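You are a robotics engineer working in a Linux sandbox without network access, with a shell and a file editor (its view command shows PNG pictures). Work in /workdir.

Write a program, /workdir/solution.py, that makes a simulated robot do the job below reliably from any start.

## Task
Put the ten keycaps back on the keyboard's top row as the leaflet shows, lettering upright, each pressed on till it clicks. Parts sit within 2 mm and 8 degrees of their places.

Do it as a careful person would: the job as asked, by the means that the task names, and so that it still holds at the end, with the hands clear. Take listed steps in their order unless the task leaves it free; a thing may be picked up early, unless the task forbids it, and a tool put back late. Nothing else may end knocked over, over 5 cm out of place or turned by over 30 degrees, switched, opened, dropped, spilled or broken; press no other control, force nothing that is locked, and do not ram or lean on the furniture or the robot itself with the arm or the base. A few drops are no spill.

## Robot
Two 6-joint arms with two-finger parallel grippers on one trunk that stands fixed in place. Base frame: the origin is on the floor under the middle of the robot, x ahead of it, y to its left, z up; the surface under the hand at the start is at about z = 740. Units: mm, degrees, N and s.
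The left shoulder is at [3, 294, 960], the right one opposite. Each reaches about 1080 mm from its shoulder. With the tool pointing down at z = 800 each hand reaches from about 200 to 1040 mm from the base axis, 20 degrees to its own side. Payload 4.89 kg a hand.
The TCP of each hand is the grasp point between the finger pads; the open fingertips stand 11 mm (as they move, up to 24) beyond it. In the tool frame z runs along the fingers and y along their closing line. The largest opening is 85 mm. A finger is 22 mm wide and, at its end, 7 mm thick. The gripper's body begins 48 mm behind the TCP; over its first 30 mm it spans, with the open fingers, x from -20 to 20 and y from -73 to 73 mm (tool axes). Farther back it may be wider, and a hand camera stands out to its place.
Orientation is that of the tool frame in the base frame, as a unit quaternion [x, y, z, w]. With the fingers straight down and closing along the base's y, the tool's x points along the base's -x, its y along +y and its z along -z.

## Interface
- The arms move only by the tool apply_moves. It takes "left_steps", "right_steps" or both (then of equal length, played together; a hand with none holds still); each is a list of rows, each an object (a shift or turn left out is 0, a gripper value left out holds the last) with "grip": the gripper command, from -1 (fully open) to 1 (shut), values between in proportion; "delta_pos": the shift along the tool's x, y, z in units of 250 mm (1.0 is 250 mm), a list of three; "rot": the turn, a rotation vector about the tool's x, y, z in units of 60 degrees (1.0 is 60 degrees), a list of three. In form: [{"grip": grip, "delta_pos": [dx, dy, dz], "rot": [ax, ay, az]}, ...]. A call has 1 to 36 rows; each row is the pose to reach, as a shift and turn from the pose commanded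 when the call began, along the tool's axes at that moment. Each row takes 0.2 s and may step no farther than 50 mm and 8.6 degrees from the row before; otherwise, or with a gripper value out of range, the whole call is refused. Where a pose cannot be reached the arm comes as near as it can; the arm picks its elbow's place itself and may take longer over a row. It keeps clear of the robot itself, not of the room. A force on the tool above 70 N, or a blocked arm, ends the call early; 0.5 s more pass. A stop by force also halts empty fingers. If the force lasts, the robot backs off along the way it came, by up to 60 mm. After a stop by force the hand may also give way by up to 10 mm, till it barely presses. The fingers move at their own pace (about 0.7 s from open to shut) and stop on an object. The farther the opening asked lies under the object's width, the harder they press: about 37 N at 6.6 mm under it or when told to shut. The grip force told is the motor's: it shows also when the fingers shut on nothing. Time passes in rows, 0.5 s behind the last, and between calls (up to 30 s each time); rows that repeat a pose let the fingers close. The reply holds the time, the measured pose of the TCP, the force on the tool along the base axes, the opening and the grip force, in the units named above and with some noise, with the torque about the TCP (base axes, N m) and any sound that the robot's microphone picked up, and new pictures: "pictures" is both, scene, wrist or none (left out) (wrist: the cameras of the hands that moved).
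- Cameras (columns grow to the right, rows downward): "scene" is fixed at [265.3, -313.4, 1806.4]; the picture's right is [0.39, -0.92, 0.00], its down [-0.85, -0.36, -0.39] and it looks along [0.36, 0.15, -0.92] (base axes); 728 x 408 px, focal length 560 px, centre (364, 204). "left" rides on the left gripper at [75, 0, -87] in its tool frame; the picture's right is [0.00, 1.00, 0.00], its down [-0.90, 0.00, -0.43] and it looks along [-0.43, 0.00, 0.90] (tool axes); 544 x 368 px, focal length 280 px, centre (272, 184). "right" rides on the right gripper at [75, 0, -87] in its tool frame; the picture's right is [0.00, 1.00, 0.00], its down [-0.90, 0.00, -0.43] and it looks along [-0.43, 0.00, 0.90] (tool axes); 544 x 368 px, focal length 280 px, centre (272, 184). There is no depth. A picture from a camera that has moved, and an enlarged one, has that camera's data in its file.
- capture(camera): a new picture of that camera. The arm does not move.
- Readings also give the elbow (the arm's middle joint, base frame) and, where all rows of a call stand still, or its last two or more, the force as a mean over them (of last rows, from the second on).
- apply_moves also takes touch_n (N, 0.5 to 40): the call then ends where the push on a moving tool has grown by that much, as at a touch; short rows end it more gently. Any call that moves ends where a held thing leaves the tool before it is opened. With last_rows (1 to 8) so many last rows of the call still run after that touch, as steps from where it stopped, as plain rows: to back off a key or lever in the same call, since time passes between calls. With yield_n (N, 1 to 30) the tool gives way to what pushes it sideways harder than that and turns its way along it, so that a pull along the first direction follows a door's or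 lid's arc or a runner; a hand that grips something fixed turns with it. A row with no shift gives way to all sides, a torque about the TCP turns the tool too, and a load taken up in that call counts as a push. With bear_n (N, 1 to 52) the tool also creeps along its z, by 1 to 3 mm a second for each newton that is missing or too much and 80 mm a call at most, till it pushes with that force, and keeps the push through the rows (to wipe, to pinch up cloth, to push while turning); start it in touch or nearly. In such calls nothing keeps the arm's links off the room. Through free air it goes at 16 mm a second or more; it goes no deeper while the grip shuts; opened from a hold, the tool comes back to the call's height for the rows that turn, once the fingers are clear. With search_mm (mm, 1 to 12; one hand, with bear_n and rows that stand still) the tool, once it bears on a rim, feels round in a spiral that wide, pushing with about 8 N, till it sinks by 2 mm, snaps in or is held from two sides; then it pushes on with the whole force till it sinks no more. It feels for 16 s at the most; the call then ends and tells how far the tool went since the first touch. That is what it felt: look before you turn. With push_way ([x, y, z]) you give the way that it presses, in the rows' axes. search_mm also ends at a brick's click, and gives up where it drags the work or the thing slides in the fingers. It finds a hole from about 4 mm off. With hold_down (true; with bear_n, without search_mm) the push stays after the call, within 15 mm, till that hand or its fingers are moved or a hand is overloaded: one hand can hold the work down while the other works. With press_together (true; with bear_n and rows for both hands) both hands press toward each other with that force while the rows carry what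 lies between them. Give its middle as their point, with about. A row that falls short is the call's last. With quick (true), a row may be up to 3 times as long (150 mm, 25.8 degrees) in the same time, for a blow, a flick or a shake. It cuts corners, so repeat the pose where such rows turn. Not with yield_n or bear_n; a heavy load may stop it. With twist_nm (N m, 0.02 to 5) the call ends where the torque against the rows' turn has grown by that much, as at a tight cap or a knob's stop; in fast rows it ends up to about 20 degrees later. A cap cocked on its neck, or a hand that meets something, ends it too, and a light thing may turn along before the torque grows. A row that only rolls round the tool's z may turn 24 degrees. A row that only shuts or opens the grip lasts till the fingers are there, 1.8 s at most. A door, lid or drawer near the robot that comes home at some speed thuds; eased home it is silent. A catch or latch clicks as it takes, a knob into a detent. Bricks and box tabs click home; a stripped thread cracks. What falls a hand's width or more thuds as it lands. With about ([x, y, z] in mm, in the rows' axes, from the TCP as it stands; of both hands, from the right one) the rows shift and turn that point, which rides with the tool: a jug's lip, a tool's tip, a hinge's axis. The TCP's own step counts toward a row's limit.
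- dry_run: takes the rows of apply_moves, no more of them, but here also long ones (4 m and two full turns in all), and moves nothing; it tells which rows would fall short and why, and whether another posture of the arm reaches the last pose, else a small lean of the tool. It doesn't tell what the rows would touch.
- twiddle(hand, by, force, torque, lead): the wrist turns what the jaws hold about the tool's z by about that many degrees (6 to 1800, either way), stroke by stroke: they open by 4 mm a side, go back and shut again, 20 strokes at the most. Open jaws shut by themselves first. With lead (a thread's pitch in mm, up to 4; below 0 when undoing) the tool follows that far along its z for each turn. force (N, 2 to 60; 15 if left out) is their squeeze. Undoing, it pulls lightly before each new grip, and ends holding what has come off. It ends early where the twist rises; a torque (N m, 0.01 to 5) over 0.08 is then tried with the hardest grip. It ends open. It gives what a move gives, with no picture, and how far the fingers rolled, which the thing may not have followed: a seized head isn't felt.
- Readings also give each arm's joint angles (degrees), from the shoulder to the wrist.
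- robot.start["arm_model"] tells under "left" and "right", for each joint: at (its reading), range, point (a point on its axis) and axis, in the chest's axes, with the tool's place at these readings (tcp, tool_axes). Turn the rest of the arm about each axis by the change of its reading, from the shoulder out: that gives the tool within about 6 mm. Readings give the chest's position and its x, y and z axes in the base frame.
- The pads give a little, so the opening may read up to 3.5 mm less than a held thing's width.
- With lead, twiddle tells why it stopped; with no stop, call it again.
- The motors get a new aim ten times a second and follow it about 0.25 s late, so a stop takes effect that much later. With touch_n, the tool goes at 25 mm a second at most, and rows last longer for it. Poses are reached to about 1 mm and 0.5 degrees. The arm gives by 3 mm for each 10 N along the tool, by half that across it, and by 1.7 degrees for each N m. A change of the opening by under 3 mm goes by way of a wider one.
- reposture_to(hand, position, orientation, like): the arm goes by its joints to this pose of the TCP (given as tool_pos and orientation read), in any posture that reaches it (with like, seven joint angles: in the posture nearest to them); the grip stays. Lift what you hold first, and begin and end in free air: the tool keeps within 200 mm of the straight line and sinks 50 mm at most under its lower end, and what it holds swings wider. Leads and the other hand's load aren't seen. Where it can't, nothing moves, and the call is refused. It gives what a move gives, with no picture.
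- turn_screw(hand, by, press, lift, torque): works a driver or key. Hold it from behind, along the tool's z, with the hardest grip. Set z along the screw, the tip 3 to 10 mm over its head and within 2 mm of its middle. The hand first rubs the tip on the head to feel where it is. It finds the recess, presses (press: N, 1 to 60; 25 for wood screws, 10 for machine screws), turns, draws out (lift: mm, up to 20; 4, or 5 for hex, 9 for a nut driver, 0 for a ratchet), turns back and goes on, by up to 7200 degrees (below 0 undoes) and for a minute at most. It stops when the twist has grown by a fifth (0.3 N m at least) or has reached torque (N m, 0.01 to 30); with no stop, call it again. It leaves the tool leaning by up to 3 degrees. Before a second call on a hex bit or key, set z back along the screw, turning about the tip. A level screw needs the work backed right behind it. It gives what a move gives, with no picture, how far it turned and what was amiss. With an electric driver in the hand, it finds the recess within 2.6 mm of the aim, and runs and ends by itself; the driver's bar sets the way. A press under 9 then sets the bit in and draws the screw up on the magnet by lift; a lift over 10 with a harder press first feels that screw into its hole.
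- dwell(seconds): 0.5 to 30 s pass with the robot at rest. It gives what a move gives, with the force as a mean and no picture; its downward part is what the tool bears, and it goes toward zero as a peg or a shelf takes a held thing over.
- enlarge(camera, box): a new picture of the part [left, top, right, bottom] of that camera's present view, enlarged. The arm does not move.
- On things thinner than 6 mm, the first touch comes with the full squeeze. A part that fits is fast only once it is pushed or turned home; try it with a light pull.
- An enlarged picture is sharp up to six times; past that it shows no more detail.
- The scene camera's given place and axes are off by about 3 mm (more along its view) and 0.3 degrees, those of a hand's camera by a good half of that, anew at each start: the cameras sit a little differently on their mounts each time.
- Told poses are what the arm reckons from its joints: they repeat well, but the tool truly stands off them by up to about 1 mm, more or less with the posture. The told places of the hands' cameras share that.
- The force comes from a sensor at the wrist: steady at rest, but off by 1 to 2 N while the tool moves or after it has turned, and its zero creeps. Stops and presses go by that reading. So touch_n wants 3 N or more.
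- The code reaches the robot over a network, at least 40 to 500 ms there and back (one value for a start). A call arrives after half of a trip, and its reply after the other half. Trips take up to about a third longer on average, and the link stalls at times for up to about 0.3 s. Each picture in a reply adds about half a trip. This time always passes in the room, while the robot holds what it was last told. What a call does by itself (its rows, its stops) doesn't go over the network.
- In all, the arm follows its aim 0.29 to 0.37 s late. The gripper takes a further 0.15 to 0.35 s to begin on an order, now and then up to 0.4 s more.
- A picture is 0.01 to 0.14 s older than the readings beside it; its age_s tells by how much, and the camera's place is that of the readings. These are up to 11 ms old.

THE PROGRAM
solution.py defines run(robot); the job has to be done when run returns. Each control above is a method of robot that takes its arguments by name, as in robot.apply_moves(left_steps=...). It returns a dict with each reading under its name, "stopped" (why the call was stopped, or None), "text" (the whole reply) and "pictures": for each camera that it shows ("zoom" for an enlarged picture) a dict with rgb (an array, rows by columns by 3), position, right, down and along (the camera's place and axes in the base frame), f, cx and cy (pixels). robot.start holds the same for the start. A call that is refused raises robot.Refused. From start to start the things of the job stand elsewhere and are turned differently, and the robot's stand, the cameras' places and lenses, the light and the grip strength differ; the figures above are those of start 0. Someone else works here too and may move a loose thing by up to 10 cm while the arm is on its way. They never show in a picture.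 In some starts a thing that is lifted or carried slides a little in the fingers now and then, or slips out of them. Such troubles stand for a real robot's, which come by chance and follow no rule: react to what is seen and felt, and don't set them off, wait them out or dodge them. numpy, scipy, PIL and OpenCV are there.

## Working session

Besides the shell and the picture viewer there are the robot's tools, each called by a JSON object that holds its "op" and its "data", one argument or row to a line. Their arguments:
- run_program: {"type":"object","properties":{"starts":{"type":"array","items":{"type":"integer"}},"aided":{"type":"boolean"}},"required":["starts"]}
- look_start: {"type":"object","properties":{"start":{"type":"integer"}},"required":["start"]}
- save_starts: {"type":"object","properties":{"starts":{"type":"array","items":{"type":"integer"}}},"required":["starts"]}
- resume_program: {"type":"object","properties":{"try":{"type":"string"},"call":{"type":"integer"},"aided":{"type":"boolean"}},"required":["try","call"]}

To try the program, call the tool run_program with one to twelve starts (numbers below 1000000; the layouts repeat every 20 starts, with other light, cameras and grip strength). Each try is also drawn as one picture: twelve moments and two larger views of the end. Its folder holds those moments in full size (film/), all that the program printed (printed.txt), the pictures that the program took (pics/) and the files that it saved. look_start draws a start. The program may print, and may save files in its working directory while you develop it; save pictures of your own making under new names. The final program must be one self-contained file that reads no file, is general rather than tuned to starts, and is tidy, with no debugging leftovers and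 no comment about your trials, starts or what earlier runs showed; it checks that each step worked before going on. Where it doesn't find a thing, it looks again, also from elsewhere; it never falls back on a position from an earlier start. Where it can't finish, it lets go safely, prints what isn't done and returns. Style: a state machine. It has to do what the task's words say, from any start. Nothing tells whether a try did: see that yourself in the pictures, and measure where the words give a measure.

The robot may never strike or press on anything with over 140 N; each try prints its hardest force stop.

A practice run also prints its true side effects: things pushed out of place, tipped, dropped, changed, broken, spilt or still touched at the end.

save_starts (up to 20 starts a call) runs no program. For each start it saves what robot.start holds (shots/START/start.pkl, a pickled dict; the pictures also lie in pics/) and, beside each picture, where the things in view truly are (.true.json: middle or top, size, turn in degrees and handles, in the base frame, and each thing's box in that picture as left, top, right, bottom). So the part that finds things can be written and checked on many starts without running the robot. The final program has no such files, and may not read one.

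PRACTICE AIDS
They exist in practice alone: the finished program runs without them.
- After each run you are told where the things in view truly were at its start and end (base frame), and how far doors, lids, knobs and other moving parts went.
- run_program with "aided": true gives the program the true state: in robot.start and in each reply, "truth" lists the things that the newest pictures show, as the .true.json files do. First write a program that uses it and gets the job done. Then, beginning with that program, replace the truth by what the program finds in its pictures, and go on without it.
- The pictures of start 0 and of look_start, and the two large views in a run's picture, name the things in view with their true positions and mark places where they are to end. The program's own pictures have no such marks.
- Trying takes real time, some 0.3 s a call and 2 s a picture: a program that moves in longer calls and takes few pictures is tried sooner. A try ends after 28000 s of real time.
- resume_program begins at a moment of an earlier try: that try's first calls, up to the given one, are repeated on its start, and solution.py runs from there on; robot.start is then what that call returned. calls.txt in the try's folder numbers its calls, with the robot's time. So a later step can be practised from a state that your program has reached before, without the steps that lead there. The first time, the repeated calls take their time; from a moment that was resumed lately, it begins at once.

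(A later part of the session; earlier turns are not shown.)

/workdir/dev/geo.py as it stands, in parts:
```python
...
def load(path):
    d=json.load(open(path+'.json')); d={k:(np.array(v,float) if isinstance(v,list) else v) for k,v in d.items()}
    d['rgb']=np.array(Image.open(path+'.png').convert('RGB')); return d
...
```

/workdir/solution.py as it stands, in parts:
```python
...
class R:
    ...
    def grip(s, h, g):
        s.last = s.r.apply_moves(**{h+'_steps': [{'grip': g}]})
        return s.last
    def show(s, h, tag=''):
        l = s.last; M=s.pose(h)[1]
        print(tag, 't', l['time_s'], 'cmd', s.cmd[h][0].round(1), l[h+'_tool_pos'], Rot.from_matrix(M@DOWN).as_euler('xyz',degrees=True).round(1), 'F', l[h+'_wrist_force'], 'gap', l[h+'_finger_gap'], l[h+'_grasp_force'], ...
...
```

View /workdir/v/a.png

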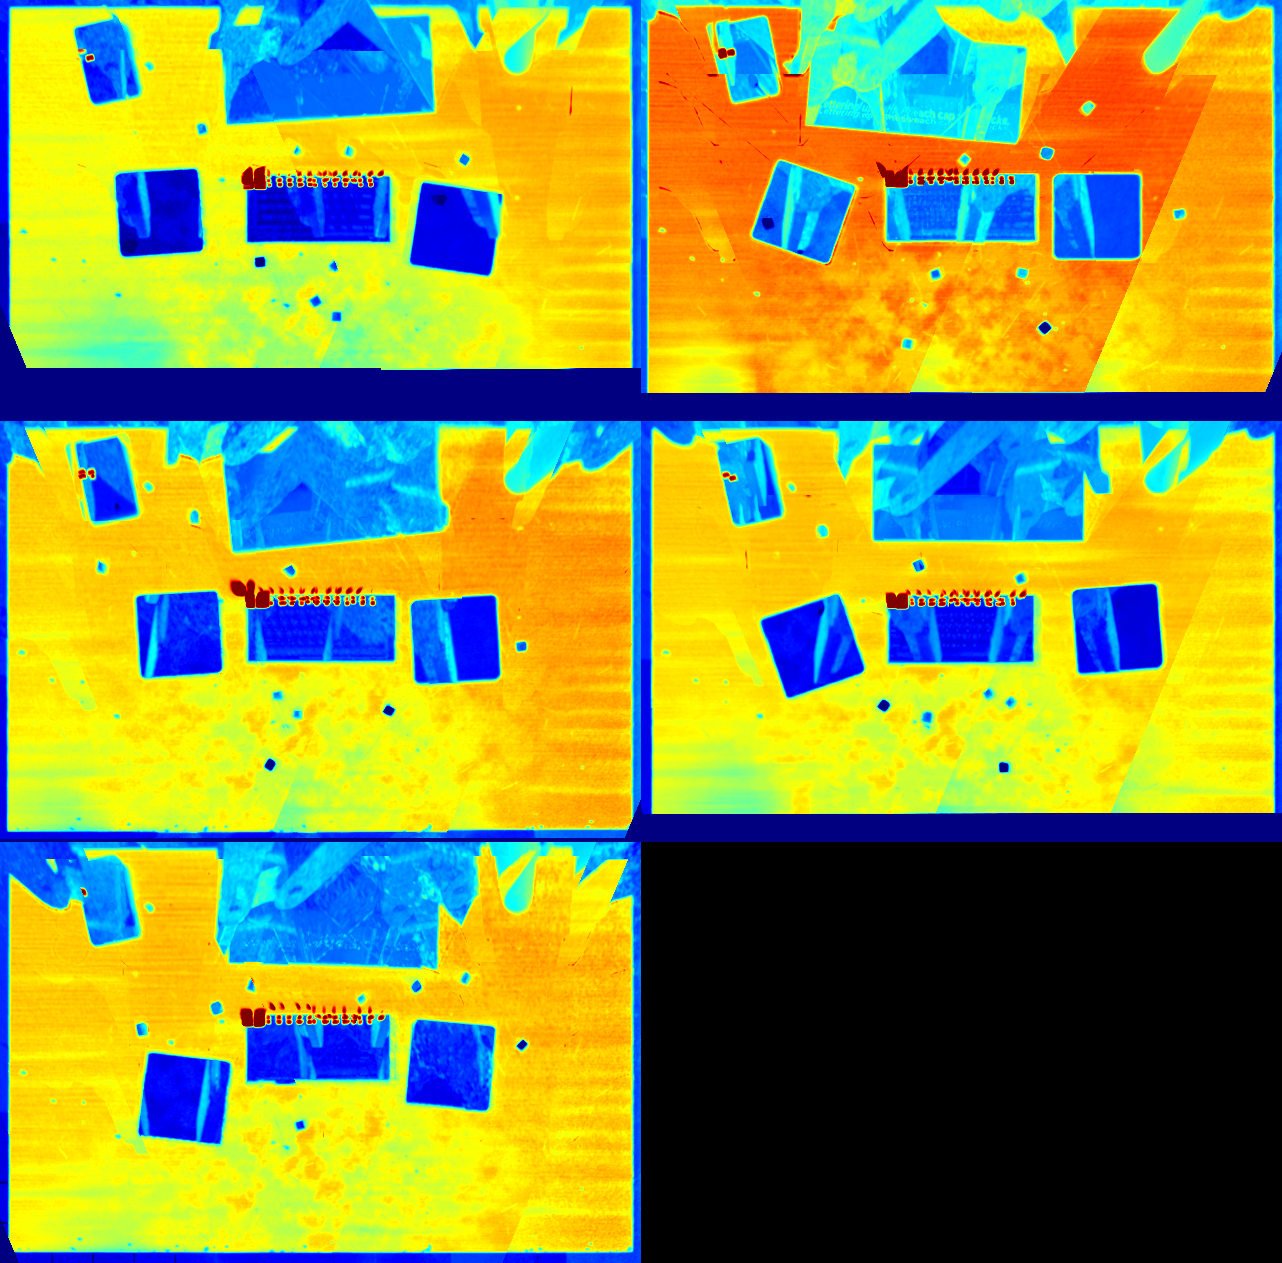

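```bash
cd /workdir && cat > dev/glyph_text.py <<'E'
import pickle,textwrap
G=pickle.load(open('/workdir/dev/G.pkl','rb'))
out='GLYPHS = {\n'
for k in 'F0123456789':
    lines=textwrap.wrap(G[k],100,drop_whitespace=False,break_on_hyphens=False)
    out+="    '%s': "%k+('\n         ').join(repr(l) for l in lines)+',\n'
print(out+'}')
E
cat > dev/head.py <<'E'
"""Puts the keycaps F1 to F10 back on the top row of a keyboard.

The hand cameras find the row by its red switch stems and tell the caps apart by their lettering.
Each cap is gripped at its front and back, measured in the hand, lined up with a seated neighbour
and pressed on till it clicks. Lengths are in mm, angles in degrees, forces in N.
"""
from collections import Counter
from dataclasses import dataclass
from enum import Enum, auto

import cv2
import numpy as np
from scipy.ndimage import map_coordinates
from scipy.optimize import least_squares
from scipy.spatial.transform import Rotation

TABLE = 740.0
WORK_Z = TABLE + 80         # TCP height for close looks and for carrying
SURVEY_Z = TABLE + 270
UP = np.array([0.0, 0.0, 1.0])

# The row's frame lies on top of a seated F1, with x toward F12 and y toward the keyboard's back.
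# The leaflet shows the caps in the order of their numbers, in groups of four.
PITCH = 19.05
SLOT = {n: PITCH * (n - 1 + (n - 1) // 4 / 2) for n in range(1, 13)}
WANTED = range(10, 0, -1)
FIXED = (11, 12)
SEATED_Z = TABLE + 30
STEM_Z = TABLE + 22.5
KEYBOARD_MIDDLE = np.array([95.25, -52.4, 0.0])
KEYBOARD_HALF = np.array([152.0, 70.0])
CAP_WIDTH = 18.0
CAP_HEIGHT = 10.0

FINGERTIP = 24.2            # beyond the TCP, at the small openings used here
OPEN, READY, HOLD, SHUT = 85.0, 22.5, 10.5, 0.0
GRIP_DEPTH = 8.0
LEAST_GRIP_DEPTH = 3.0
FINGER_ROW = 215            # the fingers cover a hand camera's picture below this row
GOOD_MATCH = 0.96
ATTEMPTS = 10

# Outlines of the lettering in steps of 0.05 mm; a slash begins another ring.
E
cat > dev/body.py <<'E'


# ---------------------------------------------------------------- geometry

def turn(vector):
    return Rotation.from_rotvec(vector, degrees=True).as_matrix()


def wrap(angle):
    return (angle + 180) % 360 - 180


def downward(yaw):
    """Tool orientation with the fingers straight down; at yaw 0 they close along the base's y."""
    return turn(yaw * UP) @ np.diag([-1.0, 1.0, -1.0])


def at_height(point, z):
    return np.array([point[0], point[1], z])


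def grid(half_x, half_y, step):
    """Points of the plane z = 0, arranged as the pixels of a picture taken from above."""
    x, y = (np.arange(-round(half / step), round(half / step) + 1) * step for half in (half_x, half_y))
    x, y = np.meshgrid(x, -y)
    return np.dstack([x, y, np.zeros_like(x)])


def disc(diameter):
    size = 2 * int(diameter / 2) + 1
    return cv2.getStructuringElement(cv2.MORPH_ELLIPSE, (size, size))


@dataclass
class Pose:
    position: np.ndarray
    rotation: np.ndarray

    @classmethod
    def of(cls, values):
        """The pose given by a shift and a rotation vector."""
        return cls(np.asarray(values[:3], float), turn(values[3:]))

    def __matmul__(self, other):
        return Pose(self.to_outer(other.position), self.rotation @ other.rotation)

    def inverse(self):
        return Pose(-self.position @ self.rotation, self.rotation.T)

    def to_outer(self, points):
        return self.position + np.asarray(points) @ self.rotation.T

    def to_inner(self, points):
        return (np.asarray(points) - self.position) @ self.rotation

    def shifted(self, shift):
        return Pose(self.position + shift, self.rotation)

    def at_height(self, z):
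        return Pose(at_height(self.position, z), self.rotation)

    def offset_to(self, other):
        """Shift and rotation vector that lead to the other pose, along this pose's axes."""
        step = self.inverse() @ other
        return np.r_[step.position, Rotation.from_matrix(step.rotation).as_rotvec(degrees=True)]

    def near(self, other, distance, angle):
        offset = self.offset_to(other)
        return np.linalg.norm(offset[:3]) <= distance and np.linalg.norm(offset[3:]) <= angle

    @property
    def yaw(self):
        return np.degrees(np.arctan2(-self.rotation[0, 1], self.rotation[1, 1]))

    @property
    def tilt(self):
        return np.degrees(np.arccos(np.clip(self.rotation[2, 2], -1, 1)))


def level(position, yaw):
    return Pose(np.asarray(position, float), turn(yaw * UP))


# ---------------------------------------------------------------- vision

class View:
    """A picture with the pose of its camera."""

    def __init__(self, picture, correction):
        self.rgb = picture['rgb']
        self.focal = picture['f']
        self.centre = np.array([picture['cx'], picture['cy']])
        axes = np.column_stack([picture[name] for name in ('right', 'down', 'along')])
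        self.told = Pose(np.array(picture['position']), axes)
        self.pose = self.told @ Pose.of(correction)

    def project(self, points):
        local = self.pose.to_inner(points)
        return self.centre + self.focal * local[..., :2] / np.maximum(local[..., 2:], 1.0)

    def on_plane(self, pixels, z):
        flat = (np.asarray(pixels) - self.centre) / self.focal
        rays = np.insert(flat, 2, 1.0, axis=-1) @ self.pose.rotation.T
        return self.pose.position + rays * (z - self.pose.position[2]) / rays[..., 2:]

    def scale(self, point):
        """Pixels per mm at this point."""
        return self.focal / max(self.pose.to_inner(point)[2], 1.0)

    def sample(self, image, points, border=cv2.BORDER_REPLICATE):
        pixels = (self.project(points) - 0.5).astype(np.float32)
        return cv2.remap(image, pixels, None, cv2.INTER_LINEAR, borderMode=border)

    def log_channels(self):
        return np.log(self.rgb.astype(np.float32) + 8).transpose(2, 0, 1)


@dataclass
class Cap:
    """A cap's pose lies on its top face, with x along the lettering and y toward the lettering's top."""
    number: int
    pose: Pose
    match: float = 1.0


def draw_label(number):
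    """The lettering of a cap, on 20 by 20 mm at 0.05 mm a pixel."""
    rings = [np.array([point.split(',') for point in ring.split()], float) + (101 * place, 0)
             for place, sign in enumerate(f'F{number}') for ring in GLYPHS[sign].split('/')]
    corners = np.vstack(rings)
    middle = (corners.min(0) + corners.max(0)) / 2
    scale = np.array([4, -4]) * (1.0 if number < 10 else 0.823)
    canvas = np.zeros((1600, 1600), np.uint8)
    cv2.fillPoly(canvas, [np.int32((ring - middle) * scale + 800) for ring in rings], 1)
    return cv2.resize(canvas.astype(np.float32), (400, 400), interpolation=cv2.INTER_AREA)


def label_templates(points, blur):
    pixels = (points[..., :2] * (20, -20) + 199.5).astype(np.float32)
    return {n: cv2.remap(cv2.GaussianBlur(draw_label(n), (0, 0), 20 * blur), pixels, None, cv2.INTER_LINEAR)
            for n in SLOT}


COARSE_LABELS = label_templates(grid(6.6, 4.5, 0.3), 0.35)
FINE_POINTS = grid(6.6, 4.2, 0.2)
FINE_LABELS = label_templates(FINE_POINTS, 0.25)


def normalised(values):
    values = values.ravel() - values.mean()
    return values / (np.linalg.norm(values) + 1e-9)


def fit_label(view, ink, number, guess, tilt):
    """Refines a label's pose; tilt is how far its face may be expected to lean from the guess."""
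    wanted = normalised(FINE_LABELS[number])
    restraint = 0.014 / np.array([20, 20, 20, tilt, tilt, 40])

    def errors(values):
        pixels = view.project((guess @ Pose.of(values)).to_outer(FINE_POINTS.reshape(-1, 3))) - 0.5
        seen = map_coordinates(ink, pixels.T[::-1], order=1, mode='nearest', output=float)
        return np.r_[normalised(seen) - wanted, values * restraint]

    def slopes(values):
        return np.column_stack([errors(values + d) - errors(values - d) for d in 0.05 * np.eye(6)]) / 0.1

    fit = least_squares(errors, np.zeros(6), slopes, method='lm', x_scale=1.0, max_nfev=30, ftol=1e-4)
    return Cap(number, guess @ Pose.of(fit.x), 1 - np.sum(fit.fun[:-6] ** 2) / 2)


def read_label(view, plane, reach, numbers, tilt):
    """The best of these labels within reach of the plane's origin, at any turn; None if none matches."""
    scale = view.scale(plane.position)
    grey = cv2.GaussianBlur(view.rgb.max(2).astype(np.float32), (0, 0), max(0.5, 0.1 * scale))
    ink = 1 - grey / (cv2.morphologyEx(grey, cv2.MORPH_CLOSE, disc(3 * scale)) + 4)
    ink = cv2.GaussianBlur(ink, (0, 0), 0.2 * scale)
    points, places = grid(reach + 6.6, reach + 4.5, 0.3), grid(reach, reach, 0.3)
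    scores, guesses = Counter(), {}
    for angle in range(0, 360, 10):
        frame = plane @ level((0, 0, 0), angle)
        patch = view.sample(ink, frame.to_outer(points))
        for number in numbers:
            matches = cv2.matchTemplate(patch, COARSE_LABELS[number], cv2.TM_CCOEFF_NORMED)
            _, score, _, (column, row) = cv2.minMaxLoc(matches)
            if score > max(scores[number], 0.55):
                scores[number], guesses[number] = score, frame @ level(places[row, column], 0)
    fits = [fit_label(view, ink, number, guesses[number], tilt) for number, _ in scores.most_common(4)]
    return max((cap for cap in fits if cap.match >= GOOD_MATCH), key=lambda cap: cap.match, default=None)


def cap_blobs(view):
    """Pixels of cap-sized patches that are paler, bluer or greener than their ground, the clearest first."""
    step, z = 2.0, TABLE + CAP_HEIGHT
    half = 1.25 * (view.pose.position[2] - z)
    points = view.on_plane([view.centre[0], FINGER_ROW / 2], z) + grid(half, half, step)
    red, green, blue = view.log_channels()
    strength = 0
    for feature in (blue, green - red + 3):
        flat = np.uint8(np.clip(40 * view.sample(feature, points), 0, 255))
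        solid = cv2.morphologyEx(cv2.medianBlur(flat, 5), cv2.MORPH_OPEN, disc(10 / step))
        ground = np.maximum(cv2.medianBlur(flat, 21), cv2.morphologyEx(solid, cv2.MORPH_OPEN, disc(28 / step)))
        strength = np.maximum(strength, (solid.astype(np.float32) - ground) / 40)
    strength = cv2.GaussianBlur(strength, (0, 0), 4 / step)
    pixels = view.project(points)
    peaks = (strength == cv2.dilate(strength, disc(20 / step))) & (strength > 0.2)
    peaks &= np.all((pixels > 8) & (pixels < (view.rgb.shape[1] - 8, FINGER_ROW)), axis=2)
    return pixels[peaks][np.argsort(-strength[peaks])]


def stem_pixels(view):
    """Middles of the red patches that have the size of a switch stem."""
    red, green, _ = cv2.GaussianBlur(view.rgb.astype(np.float32), (0, 0), 0.8).transpose(2, 0, 1)
    _, _, boxes, middles = cv2.connectedComponentsWithStats(np.uint8(red > 1.6 * green + 8))
    pixels = []
    for (left, top, width, height, area), middle in zip(boxes[1:], middles[1:] + 0.5):
        whole = left > 1 and top > 1 and left + width < red.shape[1] - 1 and top + height < FINGER_ROW
        if whole and 5 < np.sqrt(area) / view.scale(view.on_plane(middle, STEM_Z)) < 12:
            pixels.append(middle)
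    return np.reshape(pixels, (-1, 2))


def stem_places(row):
    return row.to_outer([(SLOT[n], 0, STEM_Z - SEATED_Z) for n in WANTED])


def find_row(view):
    """The row's frame, from the pattern of its bare stems; None if too few of them show."""
    spots = view.on_plane(stem_pixels(view), STEM_Z) @ (1, 1j, 0)
    pattern = np.array([SLOT[n] for n in WANTED])
    first, second, slot_a, slot_b = np.meshgrid(spots, spots, pattern, pattern)
    apart = slot_b - slot_a > 4 * PITCH
    heading = (second - first)[apart] / (slot_b - slot_a)[apart]
    origin = first[apart] - heading * slot_a[apart]
    if not len(origin):
        return None
    misses = np.abs((origin[:, None] + heading[:, None] * pattern)[..., None] - spots).min(2)
    scores = np.maximum(1 - (misses / 3) ** 2, 0).sum(1) * (np.abs(np.abs(heading) - 1) < 0.1)
    best = scores.argmax()
    if scores[best] < 8.2:
        return None
    return level((origin[best].real, origin[best].imag, SEATED_Z), np.angle(heading[best], deg=True))


def calibrate(views, row):
    """The correction of a camera's mount, and the row's frame, that make its views of the stems agree."""
    seen = [stem_pixels(view) for view in views]
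    restraint = 0.3 / np.array([4, 4, 8, 0.25, 0.25, 0.25, 20, 20, 5])

    def row_at(values):
        return row @ level((values[6], values[7], 0), values[8])

    def errors(values):
        stems, found = stem_places(row_at(values))[:, :2], []
        for view, pixels in zip(views, seen):
            view.pose = view.told @ Pose.of(values[:6])
            misses = view.on_plane(pixels, STEM_Z)[:, None, :2] - stems
            found.append(misses[np.arange(len(misses)), np.linalg.norm(misses, axis=2).argmin(1)].ravel())
        return np.concatenate(found + [values * restraint])

    fit = least_squares(errors, np.zeros(9), loss='soft_l1', f_scale=0.5)
    fit = least_squares(errors, fit.x, loss='cauchy', f_scale=0.5)
    agreeing = np.sum(np.linalg.norm(fit.fun[:-9].reshape(-1, 2), axis=1) < 1.2)
    print('DEV calibration', fit.x.round(2), agreeing, [len(s) for s in seen], np.abs(fit.fun[:-9]).mean().round(2))
    return (fit.x[:6], row_at(fit.x)) if agreeing >= 15 else None


class TableMap:
    """How high things may stand on the table, judged from where bare wood shows."""
    STEP = 2.0
    TRAY_FLOOR, TRAY_RIM = 4.0, 9.0
    LEAFLET_SLOPE, LEAFLET_HEIGHT = 1.6, 265.0

    def __init__(self, row, views):
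        local = grid(640, 420, self.STEP)
        self.cells = row.at_height(TABLE).to_outer(local + KEYBOARD_MIDDLE)
        wood = np.any([view.sample(self.wood_in(view), self.cells, cv2.BORDER_CONSTANT) for view in views], axis=0)
        covered = cv2.morphologyEx(np.uint8(~wood), cv2.MORPH_OPEN, disc(26 / self.STEP))
        self.height = np.where(cv2.erode(covered, disc(16 / self.STEP)), self.TRAY_FLOOR, self.TRAY_RIM * covered)
        self.height[np.all(np.abs(local[..., :2]) <= KEYBOARD_HALF, axis=2)] = SEATED_Z - TABLE
        # Whatever stands well behind the keyboard is taken to rise as the leaflet does.
        for line in np.flatnonzero(local[:, 0, 1] > 2 * KEYBOARD_HALF[1])[::-1]:
            risen = self.height[line + 1] + self.LEAFLET_SLOPE * self.STEP
            self.height[line] = covered[line] * np.clip(risen, self.TRAY_RIM, self.LEAFLET_HEIGHT)

    @staticmethod
    def wood_in(view):
        red, _, blue = view.log_channels()
        warmth = cv2.GaussianBlur(red - blue, (0, 0), 0.8)
        usual = np.percentile(warmth[:FINGER_ROW], 85)
        return np.uint8((warmth > 0.55 * usual) & (view.rgb[..., 0] > 55))

    def tops(self, around, radius):
        """Points on top of the things near a place."""
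        chosen = (self.height > 0) & (np.linalg.norm((self.cells - around)[..., :2], axis=2) < radius)
        return self.cells[chosen] + self.height[chosen, None] * UP

    def free_spot(self, near, caps):
        """The place on the table nearest to the given one with room for a hand."""
        room = self.STEP * cv2.distanceTransform(np.uint8(self.height == 0), cv2.DIST_L2, 5)
        for cap in caps:
            room = np.minimum(room, np.linalg.norm((self.cells - cap.pose.position)[..., :2], axis=2) - CAP_WIDTH)
        cost = np.linalg.norm((self.cells - near)[..., :2], axis=2) - 10 * np.minimum(room, 45)
        return self.cells[np.unravel_index(cost.argmin(), cost.shape)]


def clearance(tool, points):
    """The least room between a hand with its fingers ready and these points; below 0 if it meets them."""
    finger = READY / 2
    tiers = [(-11, 11, finger + 8, FINGERTIP), (-11, 11, finger + 15, 14), (-20, 20, 45, -5),
             (-20, 20, 70, -30), (-60, 100, 42, -75)]
    x, y, z = tool.to_inner(points).T
    return min(np.max([low - x, x - high, np.abs(y) - half, z - end], axis=0).min(initial=100)
               for low, high, half, end in tiers)


# ---------------------------------------------------------------- hands

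class Interrupted(Exception):
    """A move through free air didn't get to its end."""


class Hand:
    """One arm with its gripper and camera. All moves start from the measured pose."""

    def __init__(self, robot, side, parking):
        self.robot, self.side = robot, side
        self.outward = 1 if side == 'left' else -1
        self.parking = Pose(np.array([*parking, SURVEY_Z]), downward(0))
        self.reply = robot.start
        self.height_error = 0.0
        self.correction = np.zeros(6)
        self.lens = View(robot.start['pictures'][side], self.correction)
        self.mount = self.pose.inverse() @ self.lens.told
        self.clicked = False
        self.slots = set()

    @property
    def pose(self):
        position = np.array(self.reply[f'{self.side}_tool_pos']) - self.height_error * UP
        return Pose(position, Rotation.from_quat(self.reply[f'{self.side}_orientation']).as_matrix())

    @property
    def gap(self):
        return self.reply[f'{self.side}_finger_gap']

    @property
    def holds_cap(self):
        return abs(self.gap - CAP_WIDTH) < 3 and self.reply[f'{self.side}_grasp_force'] > 8

    def steps_to(self, poses):
        offsets = [self.pose.offset_to(pose) for pose in poses]
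        return [{'delta_pos': (offset[:3] / 250).tolist(), 'rot': (offset[3:] / 60).tolist()} for offset in offsets]

    def send(self, steps, **options):
        """Plays the steps; True if they all ran."""
        self.reply = self.robot.apply_moves(**{f'{self.side}_steps': steps}, **options)
        self.clicked |= 'snap' in str(self.reply.get('heard', ''))
        if self.reply['stopped'] or self.reply.get('heard'):
            print('DEV   ', self.side, self.reply['time_s'], self.pose.position.round(1), self.reply[f'{self.side}_wrist_force'], self.gap, self.reply['stopped'], self.reply.get('heard'))
        return not self.reply['stopped']

    def path(self, waypoints, stride, swing):
        """Poses along straight lines through the waypoints; the wrist never turns past its back."""
        poses = [self.pose]
        for goal in waypoints:
            ends = [goal]
            if abs(goal.yaw - poses[-1].yaw) > 150:
                middle = (goal.position + poses[-1].position) / 2
                ends.insert(0, Pose(middle, downward((goal.yaw + poses[-1].yaw) / 2)))
            for end in ends:
                start, offset = poses[-1], poses[-1].offset_to(end)
                count = int(np.ceil(max(np.linalg.norm(offset[:3]) / stride, np.linalg.norm(offset[3:]) / swing)))
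                poses += [start @ Pose.of(offset * (index + 1) / count) for index in range(count)]
        return poses[1:] or poses

    def follow(self, waypoints, stride=40.0, **options):
        """Moves through the waypoints; True if nothing stopped the hand."""
        poses = self.path(waypoints, stride, 7.5)
        for first in range(0, len(poses), 20):
            steps = self.steps_to(poses[first:first + 20])
            if not self.send(steps + steps[-1:], **options):
                return False
        return True

    def go(self, *waypoints, within=3.0, **options):
        """Moves through free air and ends this near to the last waypoint."""
        goal = waypoints[-1]
        for _ in range(3):
            if not self.follow(waypoints, **options):
                raise Interrupted(self.reply['stopped'])
            if self.pose.near(goal, within, within):
                return
            waypoints = [goal]
        if not self.pose.near(goal, within + 1, within + 1):
            raise Interrupted('the arm fell short')

    def feel(self, shift, force, stride=1.0):
        """Creeps by this shift; True if the hand met something with this force on the way."""
        return not self.follow([self.pose.shifted(shift)], stride, touch_n=force)

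    def reaches(self, *waypoints):
        steps = self.steps_to(self.path(waypoints, 400, 80))
        return 'fall short' not in self.robot.dry_run(**{f'{self.side}_steps': steps})['text']

    def set_gap(self, gap):
        return self.send([{'grip': 1 - 2 * gap / OPEN}])

    def look(self):
        return View(self.robot.capture(camera=self.side)['pictures'][self.side], self.correction)

    def zoom(self, point, radius):
        """An enlarged view of the surroundings of a point."""
        self.lens.pose = self.pose @ self.mount @ Pose.of(self.correction)
        size = np.array(self.lens.rgb.shape[1::-1], float)
        half = size * np.clip(radius * self.lens.scale(point) / size[1], 1 / 12, 1 / 2)
        middle = np.clip(self.lens.project(point), half, size - half)
        box = np.clip(np.r_[middle - half, middle + half], 0, np.r_[size, size])
        return View(self.robot.enlarge(camera=self.side, box=box.tolist())['pictures']['zoom'], self.correction)

    def read(self, plane, reach=9.0, numbers=SLOT, tilt=1.0):
        return read_label(self.zoom(plane.position, reach + 9), plane, reach, numbers, tilt)


# ---------------------------------------------------------------- the job

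class State(Enum):
    FIND_ROW = auto()
    CALIBRATE = auto()
    SURVEY = auto()
    FEEL_TABLE = auto()
    CHOOSE = auto()
    SEARCH = auto()
    APPROACH = auto()
    GRASP = auto()
    CARRY = auto()
    SEAT = auto()
    VERIFY = auto()
    PRESS = auto()
    SET_DOWN = auto()
    RECOVER = auto()
    INSPECT = auto()
    FINISH = auto()
    DONE = auto()


@dataclass
class Grasp:
    pose: Pose
    crosswise: bool     # by the cap's sides, which leaves the fingers no room on the keyboard
    room: float


class Job:
    """The state machine: each state is the method of its name and returns the next state."""

    def __init__(self, robot):
        self.robot = robot
        self.hands = [Hand(robot, 'left', (420, 380)), Hand(robot, 'right', (420, -330))]
        self.hand = self.hands[0]
        self.row = None
        self.map = None
        self.loose = {}             # number -> Cap
        self.last_seen = {}         # number -> where to look first for a cap that has gone
        self.seated = set(FIXED)
        self.attempts = Counter()
        self.blocked = set()        # (number, crosswise) of grips that the fingers found no room for
        self.number = None          # the cap being worked on
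        self.plan = None            # its Grasp
        self.held = None            # its pose in the tool's frame
        self.target = None          # its pose when seated
        self.pushes = 0
        self.interruptions = 0

    def run(self):
        state = State.FIND_ROW
        while state is not State.DONE:
            print('DEV', state.name, self.number, self.hand.side, self.hand.reply['time_s'])
            try:
                state = getattr(self, state.name.lower())()
            except (Interrupted, self.robot.Refused) as trouble:
                print(f'{state.name} was interrupted: {trouble}')
                self.interruptions += 1
                if state is State.FINISH:
                    state = State.DONE
                else:
                    state = State.RECOVER if self.interruptions < 40 else State.FINISH
        missing = [f'F{n}' for n in sorted(set(WANTED) - self.seated)]
        print(f'Not done: {", ".join(missing)} not seated.' if missing else 'All ten keycaps are seated.')

    # ------------------------------------------------------------ shared steps

    def slot(self, number):
        return self.row @ level((SLOT[number], 0, 0), 0)

    def beside_keyboard(self, along, back, z):
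        """A point given from the keyboard's middle."""
        return at_height(self.row.to_outer(KEYBOARD_MIDDLE + (along, back, 0)), z)

    def route(self, hand, goal):
        """Waypoints to a goal: up first, and no sideways travel or turning behind the row, by the leaflet."""
        start = hand.pose.at_height(max(hand.pose.position[2], WORK_Z))
        if self.row is None:
            return start, goal
        back = self.row.rotation[:, 1]
        ends = [pose.shifted(-back * max(self.row.to_inner(pose.position)[1], 0)) for pose in (start, goal)]
        return (start, goal) if start.near(goal, 15, 15) else (start, *ends, goal)

    def travel(self, goal, **options):
        self.hand.go(*self.route(self.hand, goal), **options)

    def park(self, hand):
        if not hand.pose.near(hand.parking, 10, 10):
            hand.go(*self.route(hand, hand.parking))

    def use(self, hand):
        """Makes this hand the working one, with the other out of its way."""
        self.hand = hand
        for other in self.hands:
            if other is not hand:
                self.park(other)

    def hands_for(self, point):
        """Both hands, the one on the point's side of the keyboard first."""
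        middle = self.beside_keyboard(0, 0, TABLE)[1] / 2 if self.row else 0
        return self.hands if point[1] >= middle else self.hands[::-1]

    def look_from(self, point, yaw=0.0):
        """A picture taken with the TCP at this point; None if no hand gets there."""
        goal = Pose(np.asarray(point, float), downward(yaw))
        for hand in self.hands_for(point):
            self.use(hand)
            if hand.reaches(*self.route(hand, goal)):
                self.travel(goal)
                return hand.look()
        return None

    def note_caps(self, view, wanted):
        """Reads the blobs of a view that aren't known caps, till the wanted caps are found."""
        for pixel in cap_blobs(view)[:14]:
            if wanted <= set(self.loose):
                return
            known = [cap.pose.position for cap in self.loose.values()] + [self.slot(n).position for n in self.seated]
            if np.linalg.norm(view.project(known) - pixel, axis=1).min() < 10 * view.scale(known[0]):
                continue
            point = view.on_plane(pixel, SEATED_Z + CAP_HEIGHT)
            if np.any(np.abs(self.row.to_inner(point) - KEYBOARD_MIDDLE)[:2] > KEYBOARD_HALF):
                point = view.on_plane(pixel, TABLE + CAP_HEIGHT)
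            cap = self.hand.read(level(point, 0))
            print('DEV   blob', point.round(0), cap and (cap.number, cap.pose.position.round(1), round(cap.pose.yaw), round(cap.match, 3)))
            if cap and cap.number not in self.seated:
                self.loose[cap.number] = cap

    def free_spot(self):
        return self.map.free_spot(self.beside_keyboard(0, -150, TABLE), self.loose.values())

    def lose_cap(self, place):
        self.loose.pop(self.number, None)
        self.last_seen[self.number] = place
        self.held = None
        return State.CHOOSE

    def grasps(self, cap):
        """The ways to grip a cap, the best first."""
        tops = [self.map.tops(cap.pose.position, 160)]
        tops += [other.pose.to_outer(grid(9, 9, 3).reshape(-1, 3)) for other in self.loose.values() if other is not cap]
        tops = np.vstack(tops)
        # The fingers are wider than the cap: their overhang is kept away from a seated neighbour.
        aside = 2.0 * ((cap.number - 1 in self.seated) - (cap.number + 1 in self.seated))
        options = []
        for quarter in range(4):
            crosswise, yaw = quarter % 2 == 1, wrap(cap.pose.yaw + 90 * quarter)
            if abs(yaw) < 135:
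                position = cap.pose.to_outer((0 if crosswise else aside, 0, 0)) + (FINGERTIP - GRIP_DEPTH) * UP
                pose = Pose(position, downward(yaw))
                options.append(Grasp(pose, crosswise, clearance(pose, tops)))
        return sorted(options, key=lambda grasp: ((cap.number, grasp.crosswise) in self.blocked, -min(grasp.room, 1),
                                                  grasp.crosswise, abs(grasp.pose.yaw) - 10 * min(grasp.room, 25)))

    def reference(self):
        """The seated cap nearest to the present cap's slot."""
        return min(self.seated, key=lambda n: (abs(SLOT[n] - SLOT[self.number]), -n))

    def measure_held(self):
        """Updates the held cap's pose in the hand; False if its lettering doesn't show there."""
        cap = self.hand.read(self.hand.pose @ self.held, 6.0, [self.number], tilt=6.0)
        if cap:
            self.held = self.hand.pose.inverse() @ cap.pose
            print('DEV   held', self.held.position.round(2), (self.held.rotation[:, 2]).round(3), round(self.held.yaw, 1), round(cap.match, 3))
        return cap is not None

    def sits_well(self, cap, place):
        return cap is not None and place.near(cap.pose, 1.5, 6)

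    # ------------------------------------------------------------ states

    def find_row(self):
        for hand in self.hands:
            hand.set_gap(READY)
        for x, y in [(690, 0), (600, 0), (690, -200), (690, 200), (760, 0), (500, 0), (560, -250), (560, 250)]:
            view = self.look_from((x, y, SURVEY_Z))
            self.row = view and find_row(view)
            if self.row:
                return State.CALIBRATE
        print('The row of bare switches was not found.')
        return State.FINISH

    def calibrate(self):
        """Each hand views the stems from several sides, and learns which slots it reaches."""
        for hand in self.hands[::-1]:
            self.use(hand)
            spot = self.slot(3 if hand.outward > 0 else 8).position
            views = []
            for yaw, z in [(0, WORK_Z + 70), (90, WORK_Z + 10), (0, WORK_Z), (-90, WORK_Z + 10)]:
                goal = Pose(at_height(spot, z), downward(self.row.yaw + 90 + yaw))
                if hand.reaches(*self.route(hand, goal)):
                    self.travel(goal)
                    views.append(hand.look())
            result = calibrate(views, self.row)
            if result:
                hand.correction, self.row = result
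            for number in WANTED:
                beyond = self.slot(number).to_outer((45 * hand.outward, 0, 0))
                if hand.reaches(*(Pose(at_height(beyond, WORK_Z), downward(self.row.yaw + yaw)) for yaw in (0, 180))):
                    hand.slots.add(number)
            print('DEV', hand.side, sorted(hand.slots), self.row.position.round(2), round(self.row.yaw, 2))
        return State.SURVEY

    def survey(self):
        views = []
        for along, back in [(0, 110), (-270, 110), (-270, -40), (-270, -200), (270, -200), (270, -40), (270, 110)]:
            view = self.look_from(self.beside_keyboard(along, back, SURVEY_Z))
            if view:
                views.append(view)
                self.note_caps(view, set(WANTED) - self.seated)
        self.map = TableMap(self.row, views)
        cv2.imwrite('map.png', np.uint8(np.clip(np.sqrt(self.map.height) * 20, 0, 255)))  # DEV
        return State.FEEL_TABLE

    def feel_table(self):
        """A light touch on the table tells each hand how high its fingertips are."""
        for hand in self.hands[::-1]:
            self.use(hand)
            spot = Pose(self.free_spot(), downward(0))
            self.travel(spot.at_height(WORK_Z))
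            hand.go(spot.at_height(TABLE + FINGERTIP + 14), stride=5.0, touch_n=5)
            if hand.feel(-20 * UP, 4):
                error = hand.pose.position[2] - FINGERTIP - TABLE
                print('DEV table', error, hand.reply[f'{hand.side}_wrist_force'])
                if abs(error) < 6:
                    hand.height_error += error
            self.travel(spot.at_height(WORK_Z))
        return State.CHOOSE

    def choose(self):
        """Takes the next cap, and a hand and a grip for it."""
        waiting = [n for n in WANTED if n not in self.seated and self.attempts[n] < ATTEMPTS]
        if not waiting:
            return State.INSPECT
        self.number = waiting[0]
        self.attempts[self.number] += 1
        cap = self.loose.get(self.number)
        if cap is None:
            return State.SEARCH
        grasps = self.grasps(cap)
        print('DEV   grasps', [(round(g.pose.yaw), g.crosswise, round(g.room, 1)) for g in grasps])
        for hand in sorted(self.hands_for(cap.pose.position), key=lambda hand: self.number not in hand.slots):
            self.use(hand)
            for grasp in grasps:
                if hand.reaches(*self.route(hand, grasp.pose.at_height(WORK_Z)), grasp.pose):
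                    self.plan = grasp
                    return State.APPROACH
        print(f'F{self.number} is out of reach.')
        self.attempts[self.number] = ATTEMPTS
        return State.CHOOSE

    def search(self):
        """Looks for the cap near where it was, then all over the table."""
        spots = [(along, back) for along in (-330, -110, 110, 330) for back in (110, -20, -150, -240)]
        points = [self.beside_keyboard(along, back, SURVEY_Z - 30) for along, back in spots]
        place = self.last_seen.get(self.number)
        if place is not None:
            along, back, _ = self.row.to_inner(place) - KEYBOARD_MIDDLE
            points.sort(key=lambda point: np.linalg.norm(point - place))
            points.insert(0, self.beside_keyboard(np.clip(along, -330, 330), np.clip(back, -240, 110), SURVEY_Z))
        for point in points:
            view = self.look_from(point)
            if view:
                self.note_caps(view, {self.number})
            if self.number in self.loose:
                return State.CHOOSE
        self.attempts[self.number] = ATTEMPTS
        return State.CHOOSE

    def approach(self):
        """Goes over the cap and makes sure that it is the right one and still lies there."""
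        expected = self.loose[self.number].pose
        self.travel(self.plan.pose.at_height(WORK_Z))
        cap = self.hand.read(expected, 15.0, tilt=3.0)
        if cap is None or cap.number != self.number:
            return self.lose_cap(expected.position)
        self.loose[self.number] = cap
        print('DEV   cap', cap.pose.position.round(1), round(cap.pose.yaw, 1), round(cap.pose.tilt, 1), round(cap.match, 3), expected.offset_to(cap.pose).round(1))
        if not expected.near(cap.pose, 8, 10):
            return State.CHOOSE
        self.plan = min(self.grasps(cap), key=lambda grasp: abs(grasp.pose.yaw - self.plan.pose.yaw))
        return State.GRASP

    def grasp(self):
        hand, cap = self.hand, self.loose[self.number]
        over = self.plan.pose.shifted((GRIP_DEPTH + 4) * UP)
        hand.go(over, within=0.5, stride=5.0, touch_n=6)
        if hand.feel(self.plan.pose.position - over.position, 4):
            hand.follow([hand.pose.shifted(1.2 * UP)])
        depth = cap.pose.position[2] + FINGERTIP - hand.pose.position[2]
        print('DEV   depth', round(depth, 1), hand.reply[f'{hand.side}_wrist_force'])
        if depth >= LEAST_GRIP_DEPTH:
            hand.set_gap(HOLD)
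            print('DEV   gap', hand.gap, hand.reply[f'{hand.side}_grasp_force'], hand.reply[f'{hand.side}_wrist_force'])
        if not hand.holds_cap:
            self.blocked ^= {(self.number, self.plan.crosswise)}
            hand.set_gap(READY)
            hand.go(hand.pose.at_height(WORK_Z))
            return State.CHOOSE
        self.held = hand.pose.inverse() @ cap.pose
        del self.loose[self.number]
        self.blocked.clear()
        self.pushes = 0
        hand.go(hand.pose.at_height(WORK_Z), stride=15.0)
        return State.SET_DOWN if self.plan.crosswise or self.number not in hand.slots else State.CARRY

    def carry(self):
        """Brings the cap over the row, and finds its place from the nearest seated cap."""
        hand, reference = self.hand, self.reference()
        rotation = downward(self.row.yaw + (0 if self.held.rotation[1, 1] > 0 else 180))
        self.travel(Pose(at_height(self.slot(reference).position - 12 * rotation[:, 0], WORK_Z), rotation))
        if not hand.holds_cap:
            return State.RECOVER
        neighbour = hand.read(self.slot(reference), 6.0, [reference])
        if neighbour is None or not self.measure_held():
            return State.SET_DOWN
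        print('DEV   neighbour', self.slot(reference).offset_to(neighbour.pose).round(2))
        self.target = level(neighbour.pose.position, self.row.yaw) @ level((SLOT[self.number] - SLOT[reference], 0, 0), 0)
        return State.SEAT

    def seat(self):
        """Lines the cap up over its stem and pushes till it clicks."""
        hand = self.hand
        over = self.target.shifted((CAP_HEIGHT + 3) * UP)
        goal = over @ self.held.inverse()
        hand.go(goal.at_height(WORK_Z), goal, stride=15.0)
        if not self.measure_held():
            return State.SET_DOWN
        hand.go(over @ self.held.inverse(), within=0.3)
        hand.clicked = False
        hand.feel(-(CAP_HEIGHT + 12) * UP, 10)
        print('DEV   pushed', self.target.offset_to(hand.pose @ self.held).round(2), hand.clicked)
        if hand.clicked:
            hand.set_gap(READY)
            self.held = None
            hand.go(hand.pose.at_height(WORK_Z), stride=10.0)
            return State.VERIFY
        self.pushes += 1
        hand.go(hand.pose.at_height(WORK_Z), stride=10.0)
        return State.CARRY if self.pushes < 3 else State.SET_DOWN

    def verify(self):
        cap = self.hand.read(self.target, 9.0, [self.number], tilt=6.0)
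        if cap is None:
            return self.lose_cap(self.target.position)
        print('DEV   verify', self.target.offset_to(cap.pose).round(2))
        if self.sits_well(cap, self.target):
            self.seated.add(self.number)
            print(f'F{self.number} is seated.')
        else:
            self.loose[self.number] = cap
        return State.CHOOSE

    def set_down(self):
        """Lays the held cap on a free spot that both hands reach, for a new grip."""
        hand = self.hand
        spot = Pose(self.free_spot(), downward(0))
        self.travel(spot.at_height(WORK_Z))
        hand.go(spot.at_height(TABLE + CAP_HEIGHT + self.held.position[2] + 7), stride=10.0)
        hand.feel(-12 * UP, 4)
        self.loose[self.number] = Cap(self.number, hand.pose @ self.held)
        hand.set_gap(READY)
        self.held = None
        hand.go(hand.pose.at_height(WORK_Z), stride=15.0)
        return State.CHOOSE

    def recover(self):
        """Backs away upward after a stop, and goes on from what the hand still holds."""
        hand = self.hand
        place = hand.pose.position
        hand.go(hand.pose.at_height(max(place[2], WORK_Z)), stride=10.0)
        if self.map is None:
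            return State.FIND_ROW
        if self.held is None:
            return State.CHOOSE
        if hand.holds_cap:
            return State.SET_DOWN
        print(f'F{self.number} has slipped out of the fingers.')
        hand.set_gap(READY)
        hand.look()  # DEV
        return self.lose_cap(place)

    def inspect(self):
        return State.FINISH

    def finish(self):
        for hand in self.hands:
            self.park(hand)
        return State.DONE


def run(robot):
    Job(robot).run()
E
(cat dev/head.py; python3 dev/glyph_text.py; cat dev/body.py) > solution.py && python3 -c "
import time;t=time.time()
import solution;print(time.time()-t)"
```

```text
0.6921627521514893
```

{"op": "run_program", "data": {
  "starts": [2]
}}

```text
start 2: the program ran to its end; ended at 1034 s after 584 calls; force stops 0; side effects: none; picture: runs/009_start2/film.png
truly, at the start (base frame, mm): function one keycap middle [482.0, -35.0, 745.0], turned 171.0 degrees; function two keycap middle [778.0, -436.0, 745.0], turned 84.0 degrees; function three keycap middle [538.0, -379.0, 749.0], turned 55.0 degrees; function four keycap middle [738.0, -203.0, 745.0], turned 99.0 degrees; function five keycap middle [835.0, -356.0, 745.0], turned 67.0 degrees; function six keycap middle [409.0, -40.0, 745.0], turned -177.0 degrees; function seven keycap middle [737.0, -40.0, 745.0], turned -62.0 degrees; function eight keycap middle [730.0, -328.0, 745.0], turned -53.0 degrees; function nine keycap middle [745.0, -103.0, 745.0], turned 34.0 degrees; function ten keycap middle [849.0, 192.0, 745.0], turned 157.0 degrees; black keycap tray middle [615.0, 157.0, 744.0], turned -90.0 degrees; grey keycap tray middle [584.0, -393.0, 744.0], turned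 -99.0 degrees; metal keyboard middle [630.0, -115.0, 755.0], turned -90.0 degrees; leaflet middle [886.0, -95.0, 873.0], turned -91.0 degrees
truly, at the end (base frame, mm): 
(45.9)), (-96, False, np.float64(36.5)), (-6, True, np.float64(61.4))]
DEV APPROACH 2 right 910.2
DEV   cap [ 777.8 -434.8  748.9] 84.3 0.6 0.999 [-0.1  1.5  0.3  0.3 -0.2 -0. ]
DEV GRASP 2 right 916.8
DEV   depth 8.0 [-0.2, -0.3, -0.1]
DEV   gap 17.3 32.0 [-0.5, -0.2, -0.1]
DEV SET_DOWN 2 right 930.3
DEV    right 940.6 [ 480.  -115.3  765.3] [0.2, 0.4, 0.4] 17.3 stopped in row 11 (right hand): the force on the tool changed by as much as was asked; the commanded pose now lies on the row's line, as far along as the tool got None
DEV CHOOSE 2 right 944.5
DEV   grasps [(0, False, np.float64(25.6)), (-90, True, np.float64(25.2)), (90, True, np.float64(25.2))]
DEV APPROACH 2 left 904.0
DEV   cap [ 477.5 -115.4  749.1] 0.3 0.5 0.999 [-1.8  0.2  0.1  0.2  0.6  0.1]
DEV GRASP 2 left 953.0
DEV   depth 7.9 [-0.6, 0.1, 0.4]
DEV   gap 17.5 31.1 [-0.4, 0.2, 0.4]
DEV CARRY 2 left 965.9
DEV   held [ 0.94 -0.19 15.41] [-0.011 -0.01  -1.   ] 0.9 0.995
DEV   neighbour [ 0.27 -0.85  0.12  0.08 -0.36  0.17]
DEV SEAT 2 left 970.1
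DEV   held [ 0.73 -0.07 15.08] [-0.012 -0.008 -1.   ] 0.3 0.997
DEV    left 984.8 [681.4 -39.5 785.8] [0.6, -0.8, 0.5] 17.3 stopped in row 19 (left hand): the force on the tool changed by as much as was asked; the commanded pose now lies on the row's line, as far along as the tool got snap
DEV   pushed [-0.18 -0.11  0.6  -0.03 -0.09  0.03] True
DEV VERIFY 2 left 988.7
DEV   verify [-0.16 -0.42 -0.15 -0.26 -0.31  0.09]
F2 is seated.
DEV CHOOSE 2 left 988.7
DEV   grasps [(-9, False, np.float64(44.3)), (81, True, np.float64(27.0)), (-99, True, np.float64(27.0))]
DEV APPROACH 1 left 988.7
DEV   cap [481.7 -34.9 749.6] 171.2 1.1 0.999 [-0.1  0.2 -1.3  0.9  1.  -0.1]
DEV GRASP 1 left 994.1
DEV   depth 8.2 [0.6, 0.7, -0.6]
DEV   gap 17.3 31.7 [0.9, 0.8, -0.8]
DEV CARRY 1 left 1006.9
DEV   held [ 1.12  0.09 15.03] [-0.003 -0.018 -1.   ] 179.8 0.995
DEV   neighbour [-0.6  -1.24  0.13 -0.09  0.24  0.11]
DEV SEAT 1 left 1011.7
DEV   held [ 0.73  0.02 15.15] [ 0.001 -0.011 -1.   ] 179.9 0.998
DEV    left 1024.4 [680.9 -18.3 785.9] [0.4, 0.1, 0.8] 17.3 stopped in row 20 (left hand): the force on the tool changed by as much as was asked; the commanded pose now lies on the row's line, as far along as the tool got snap
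DEV   pushed [-0.17  0.11  0.62 -0.15 -0.13  0.23] True
DEV VERIFY 1 left 1028.8
DEV   verify [-0.52 -0.9  -0.12 -0.22  0.79  0.17]
F1 is seated.
DEV CHOOSE 1 left 1028.8
DEV INSPECT 1 left 1028.8
DEV FINISH 1 left 1028.8
Not done: F3, F10 not seated.
```

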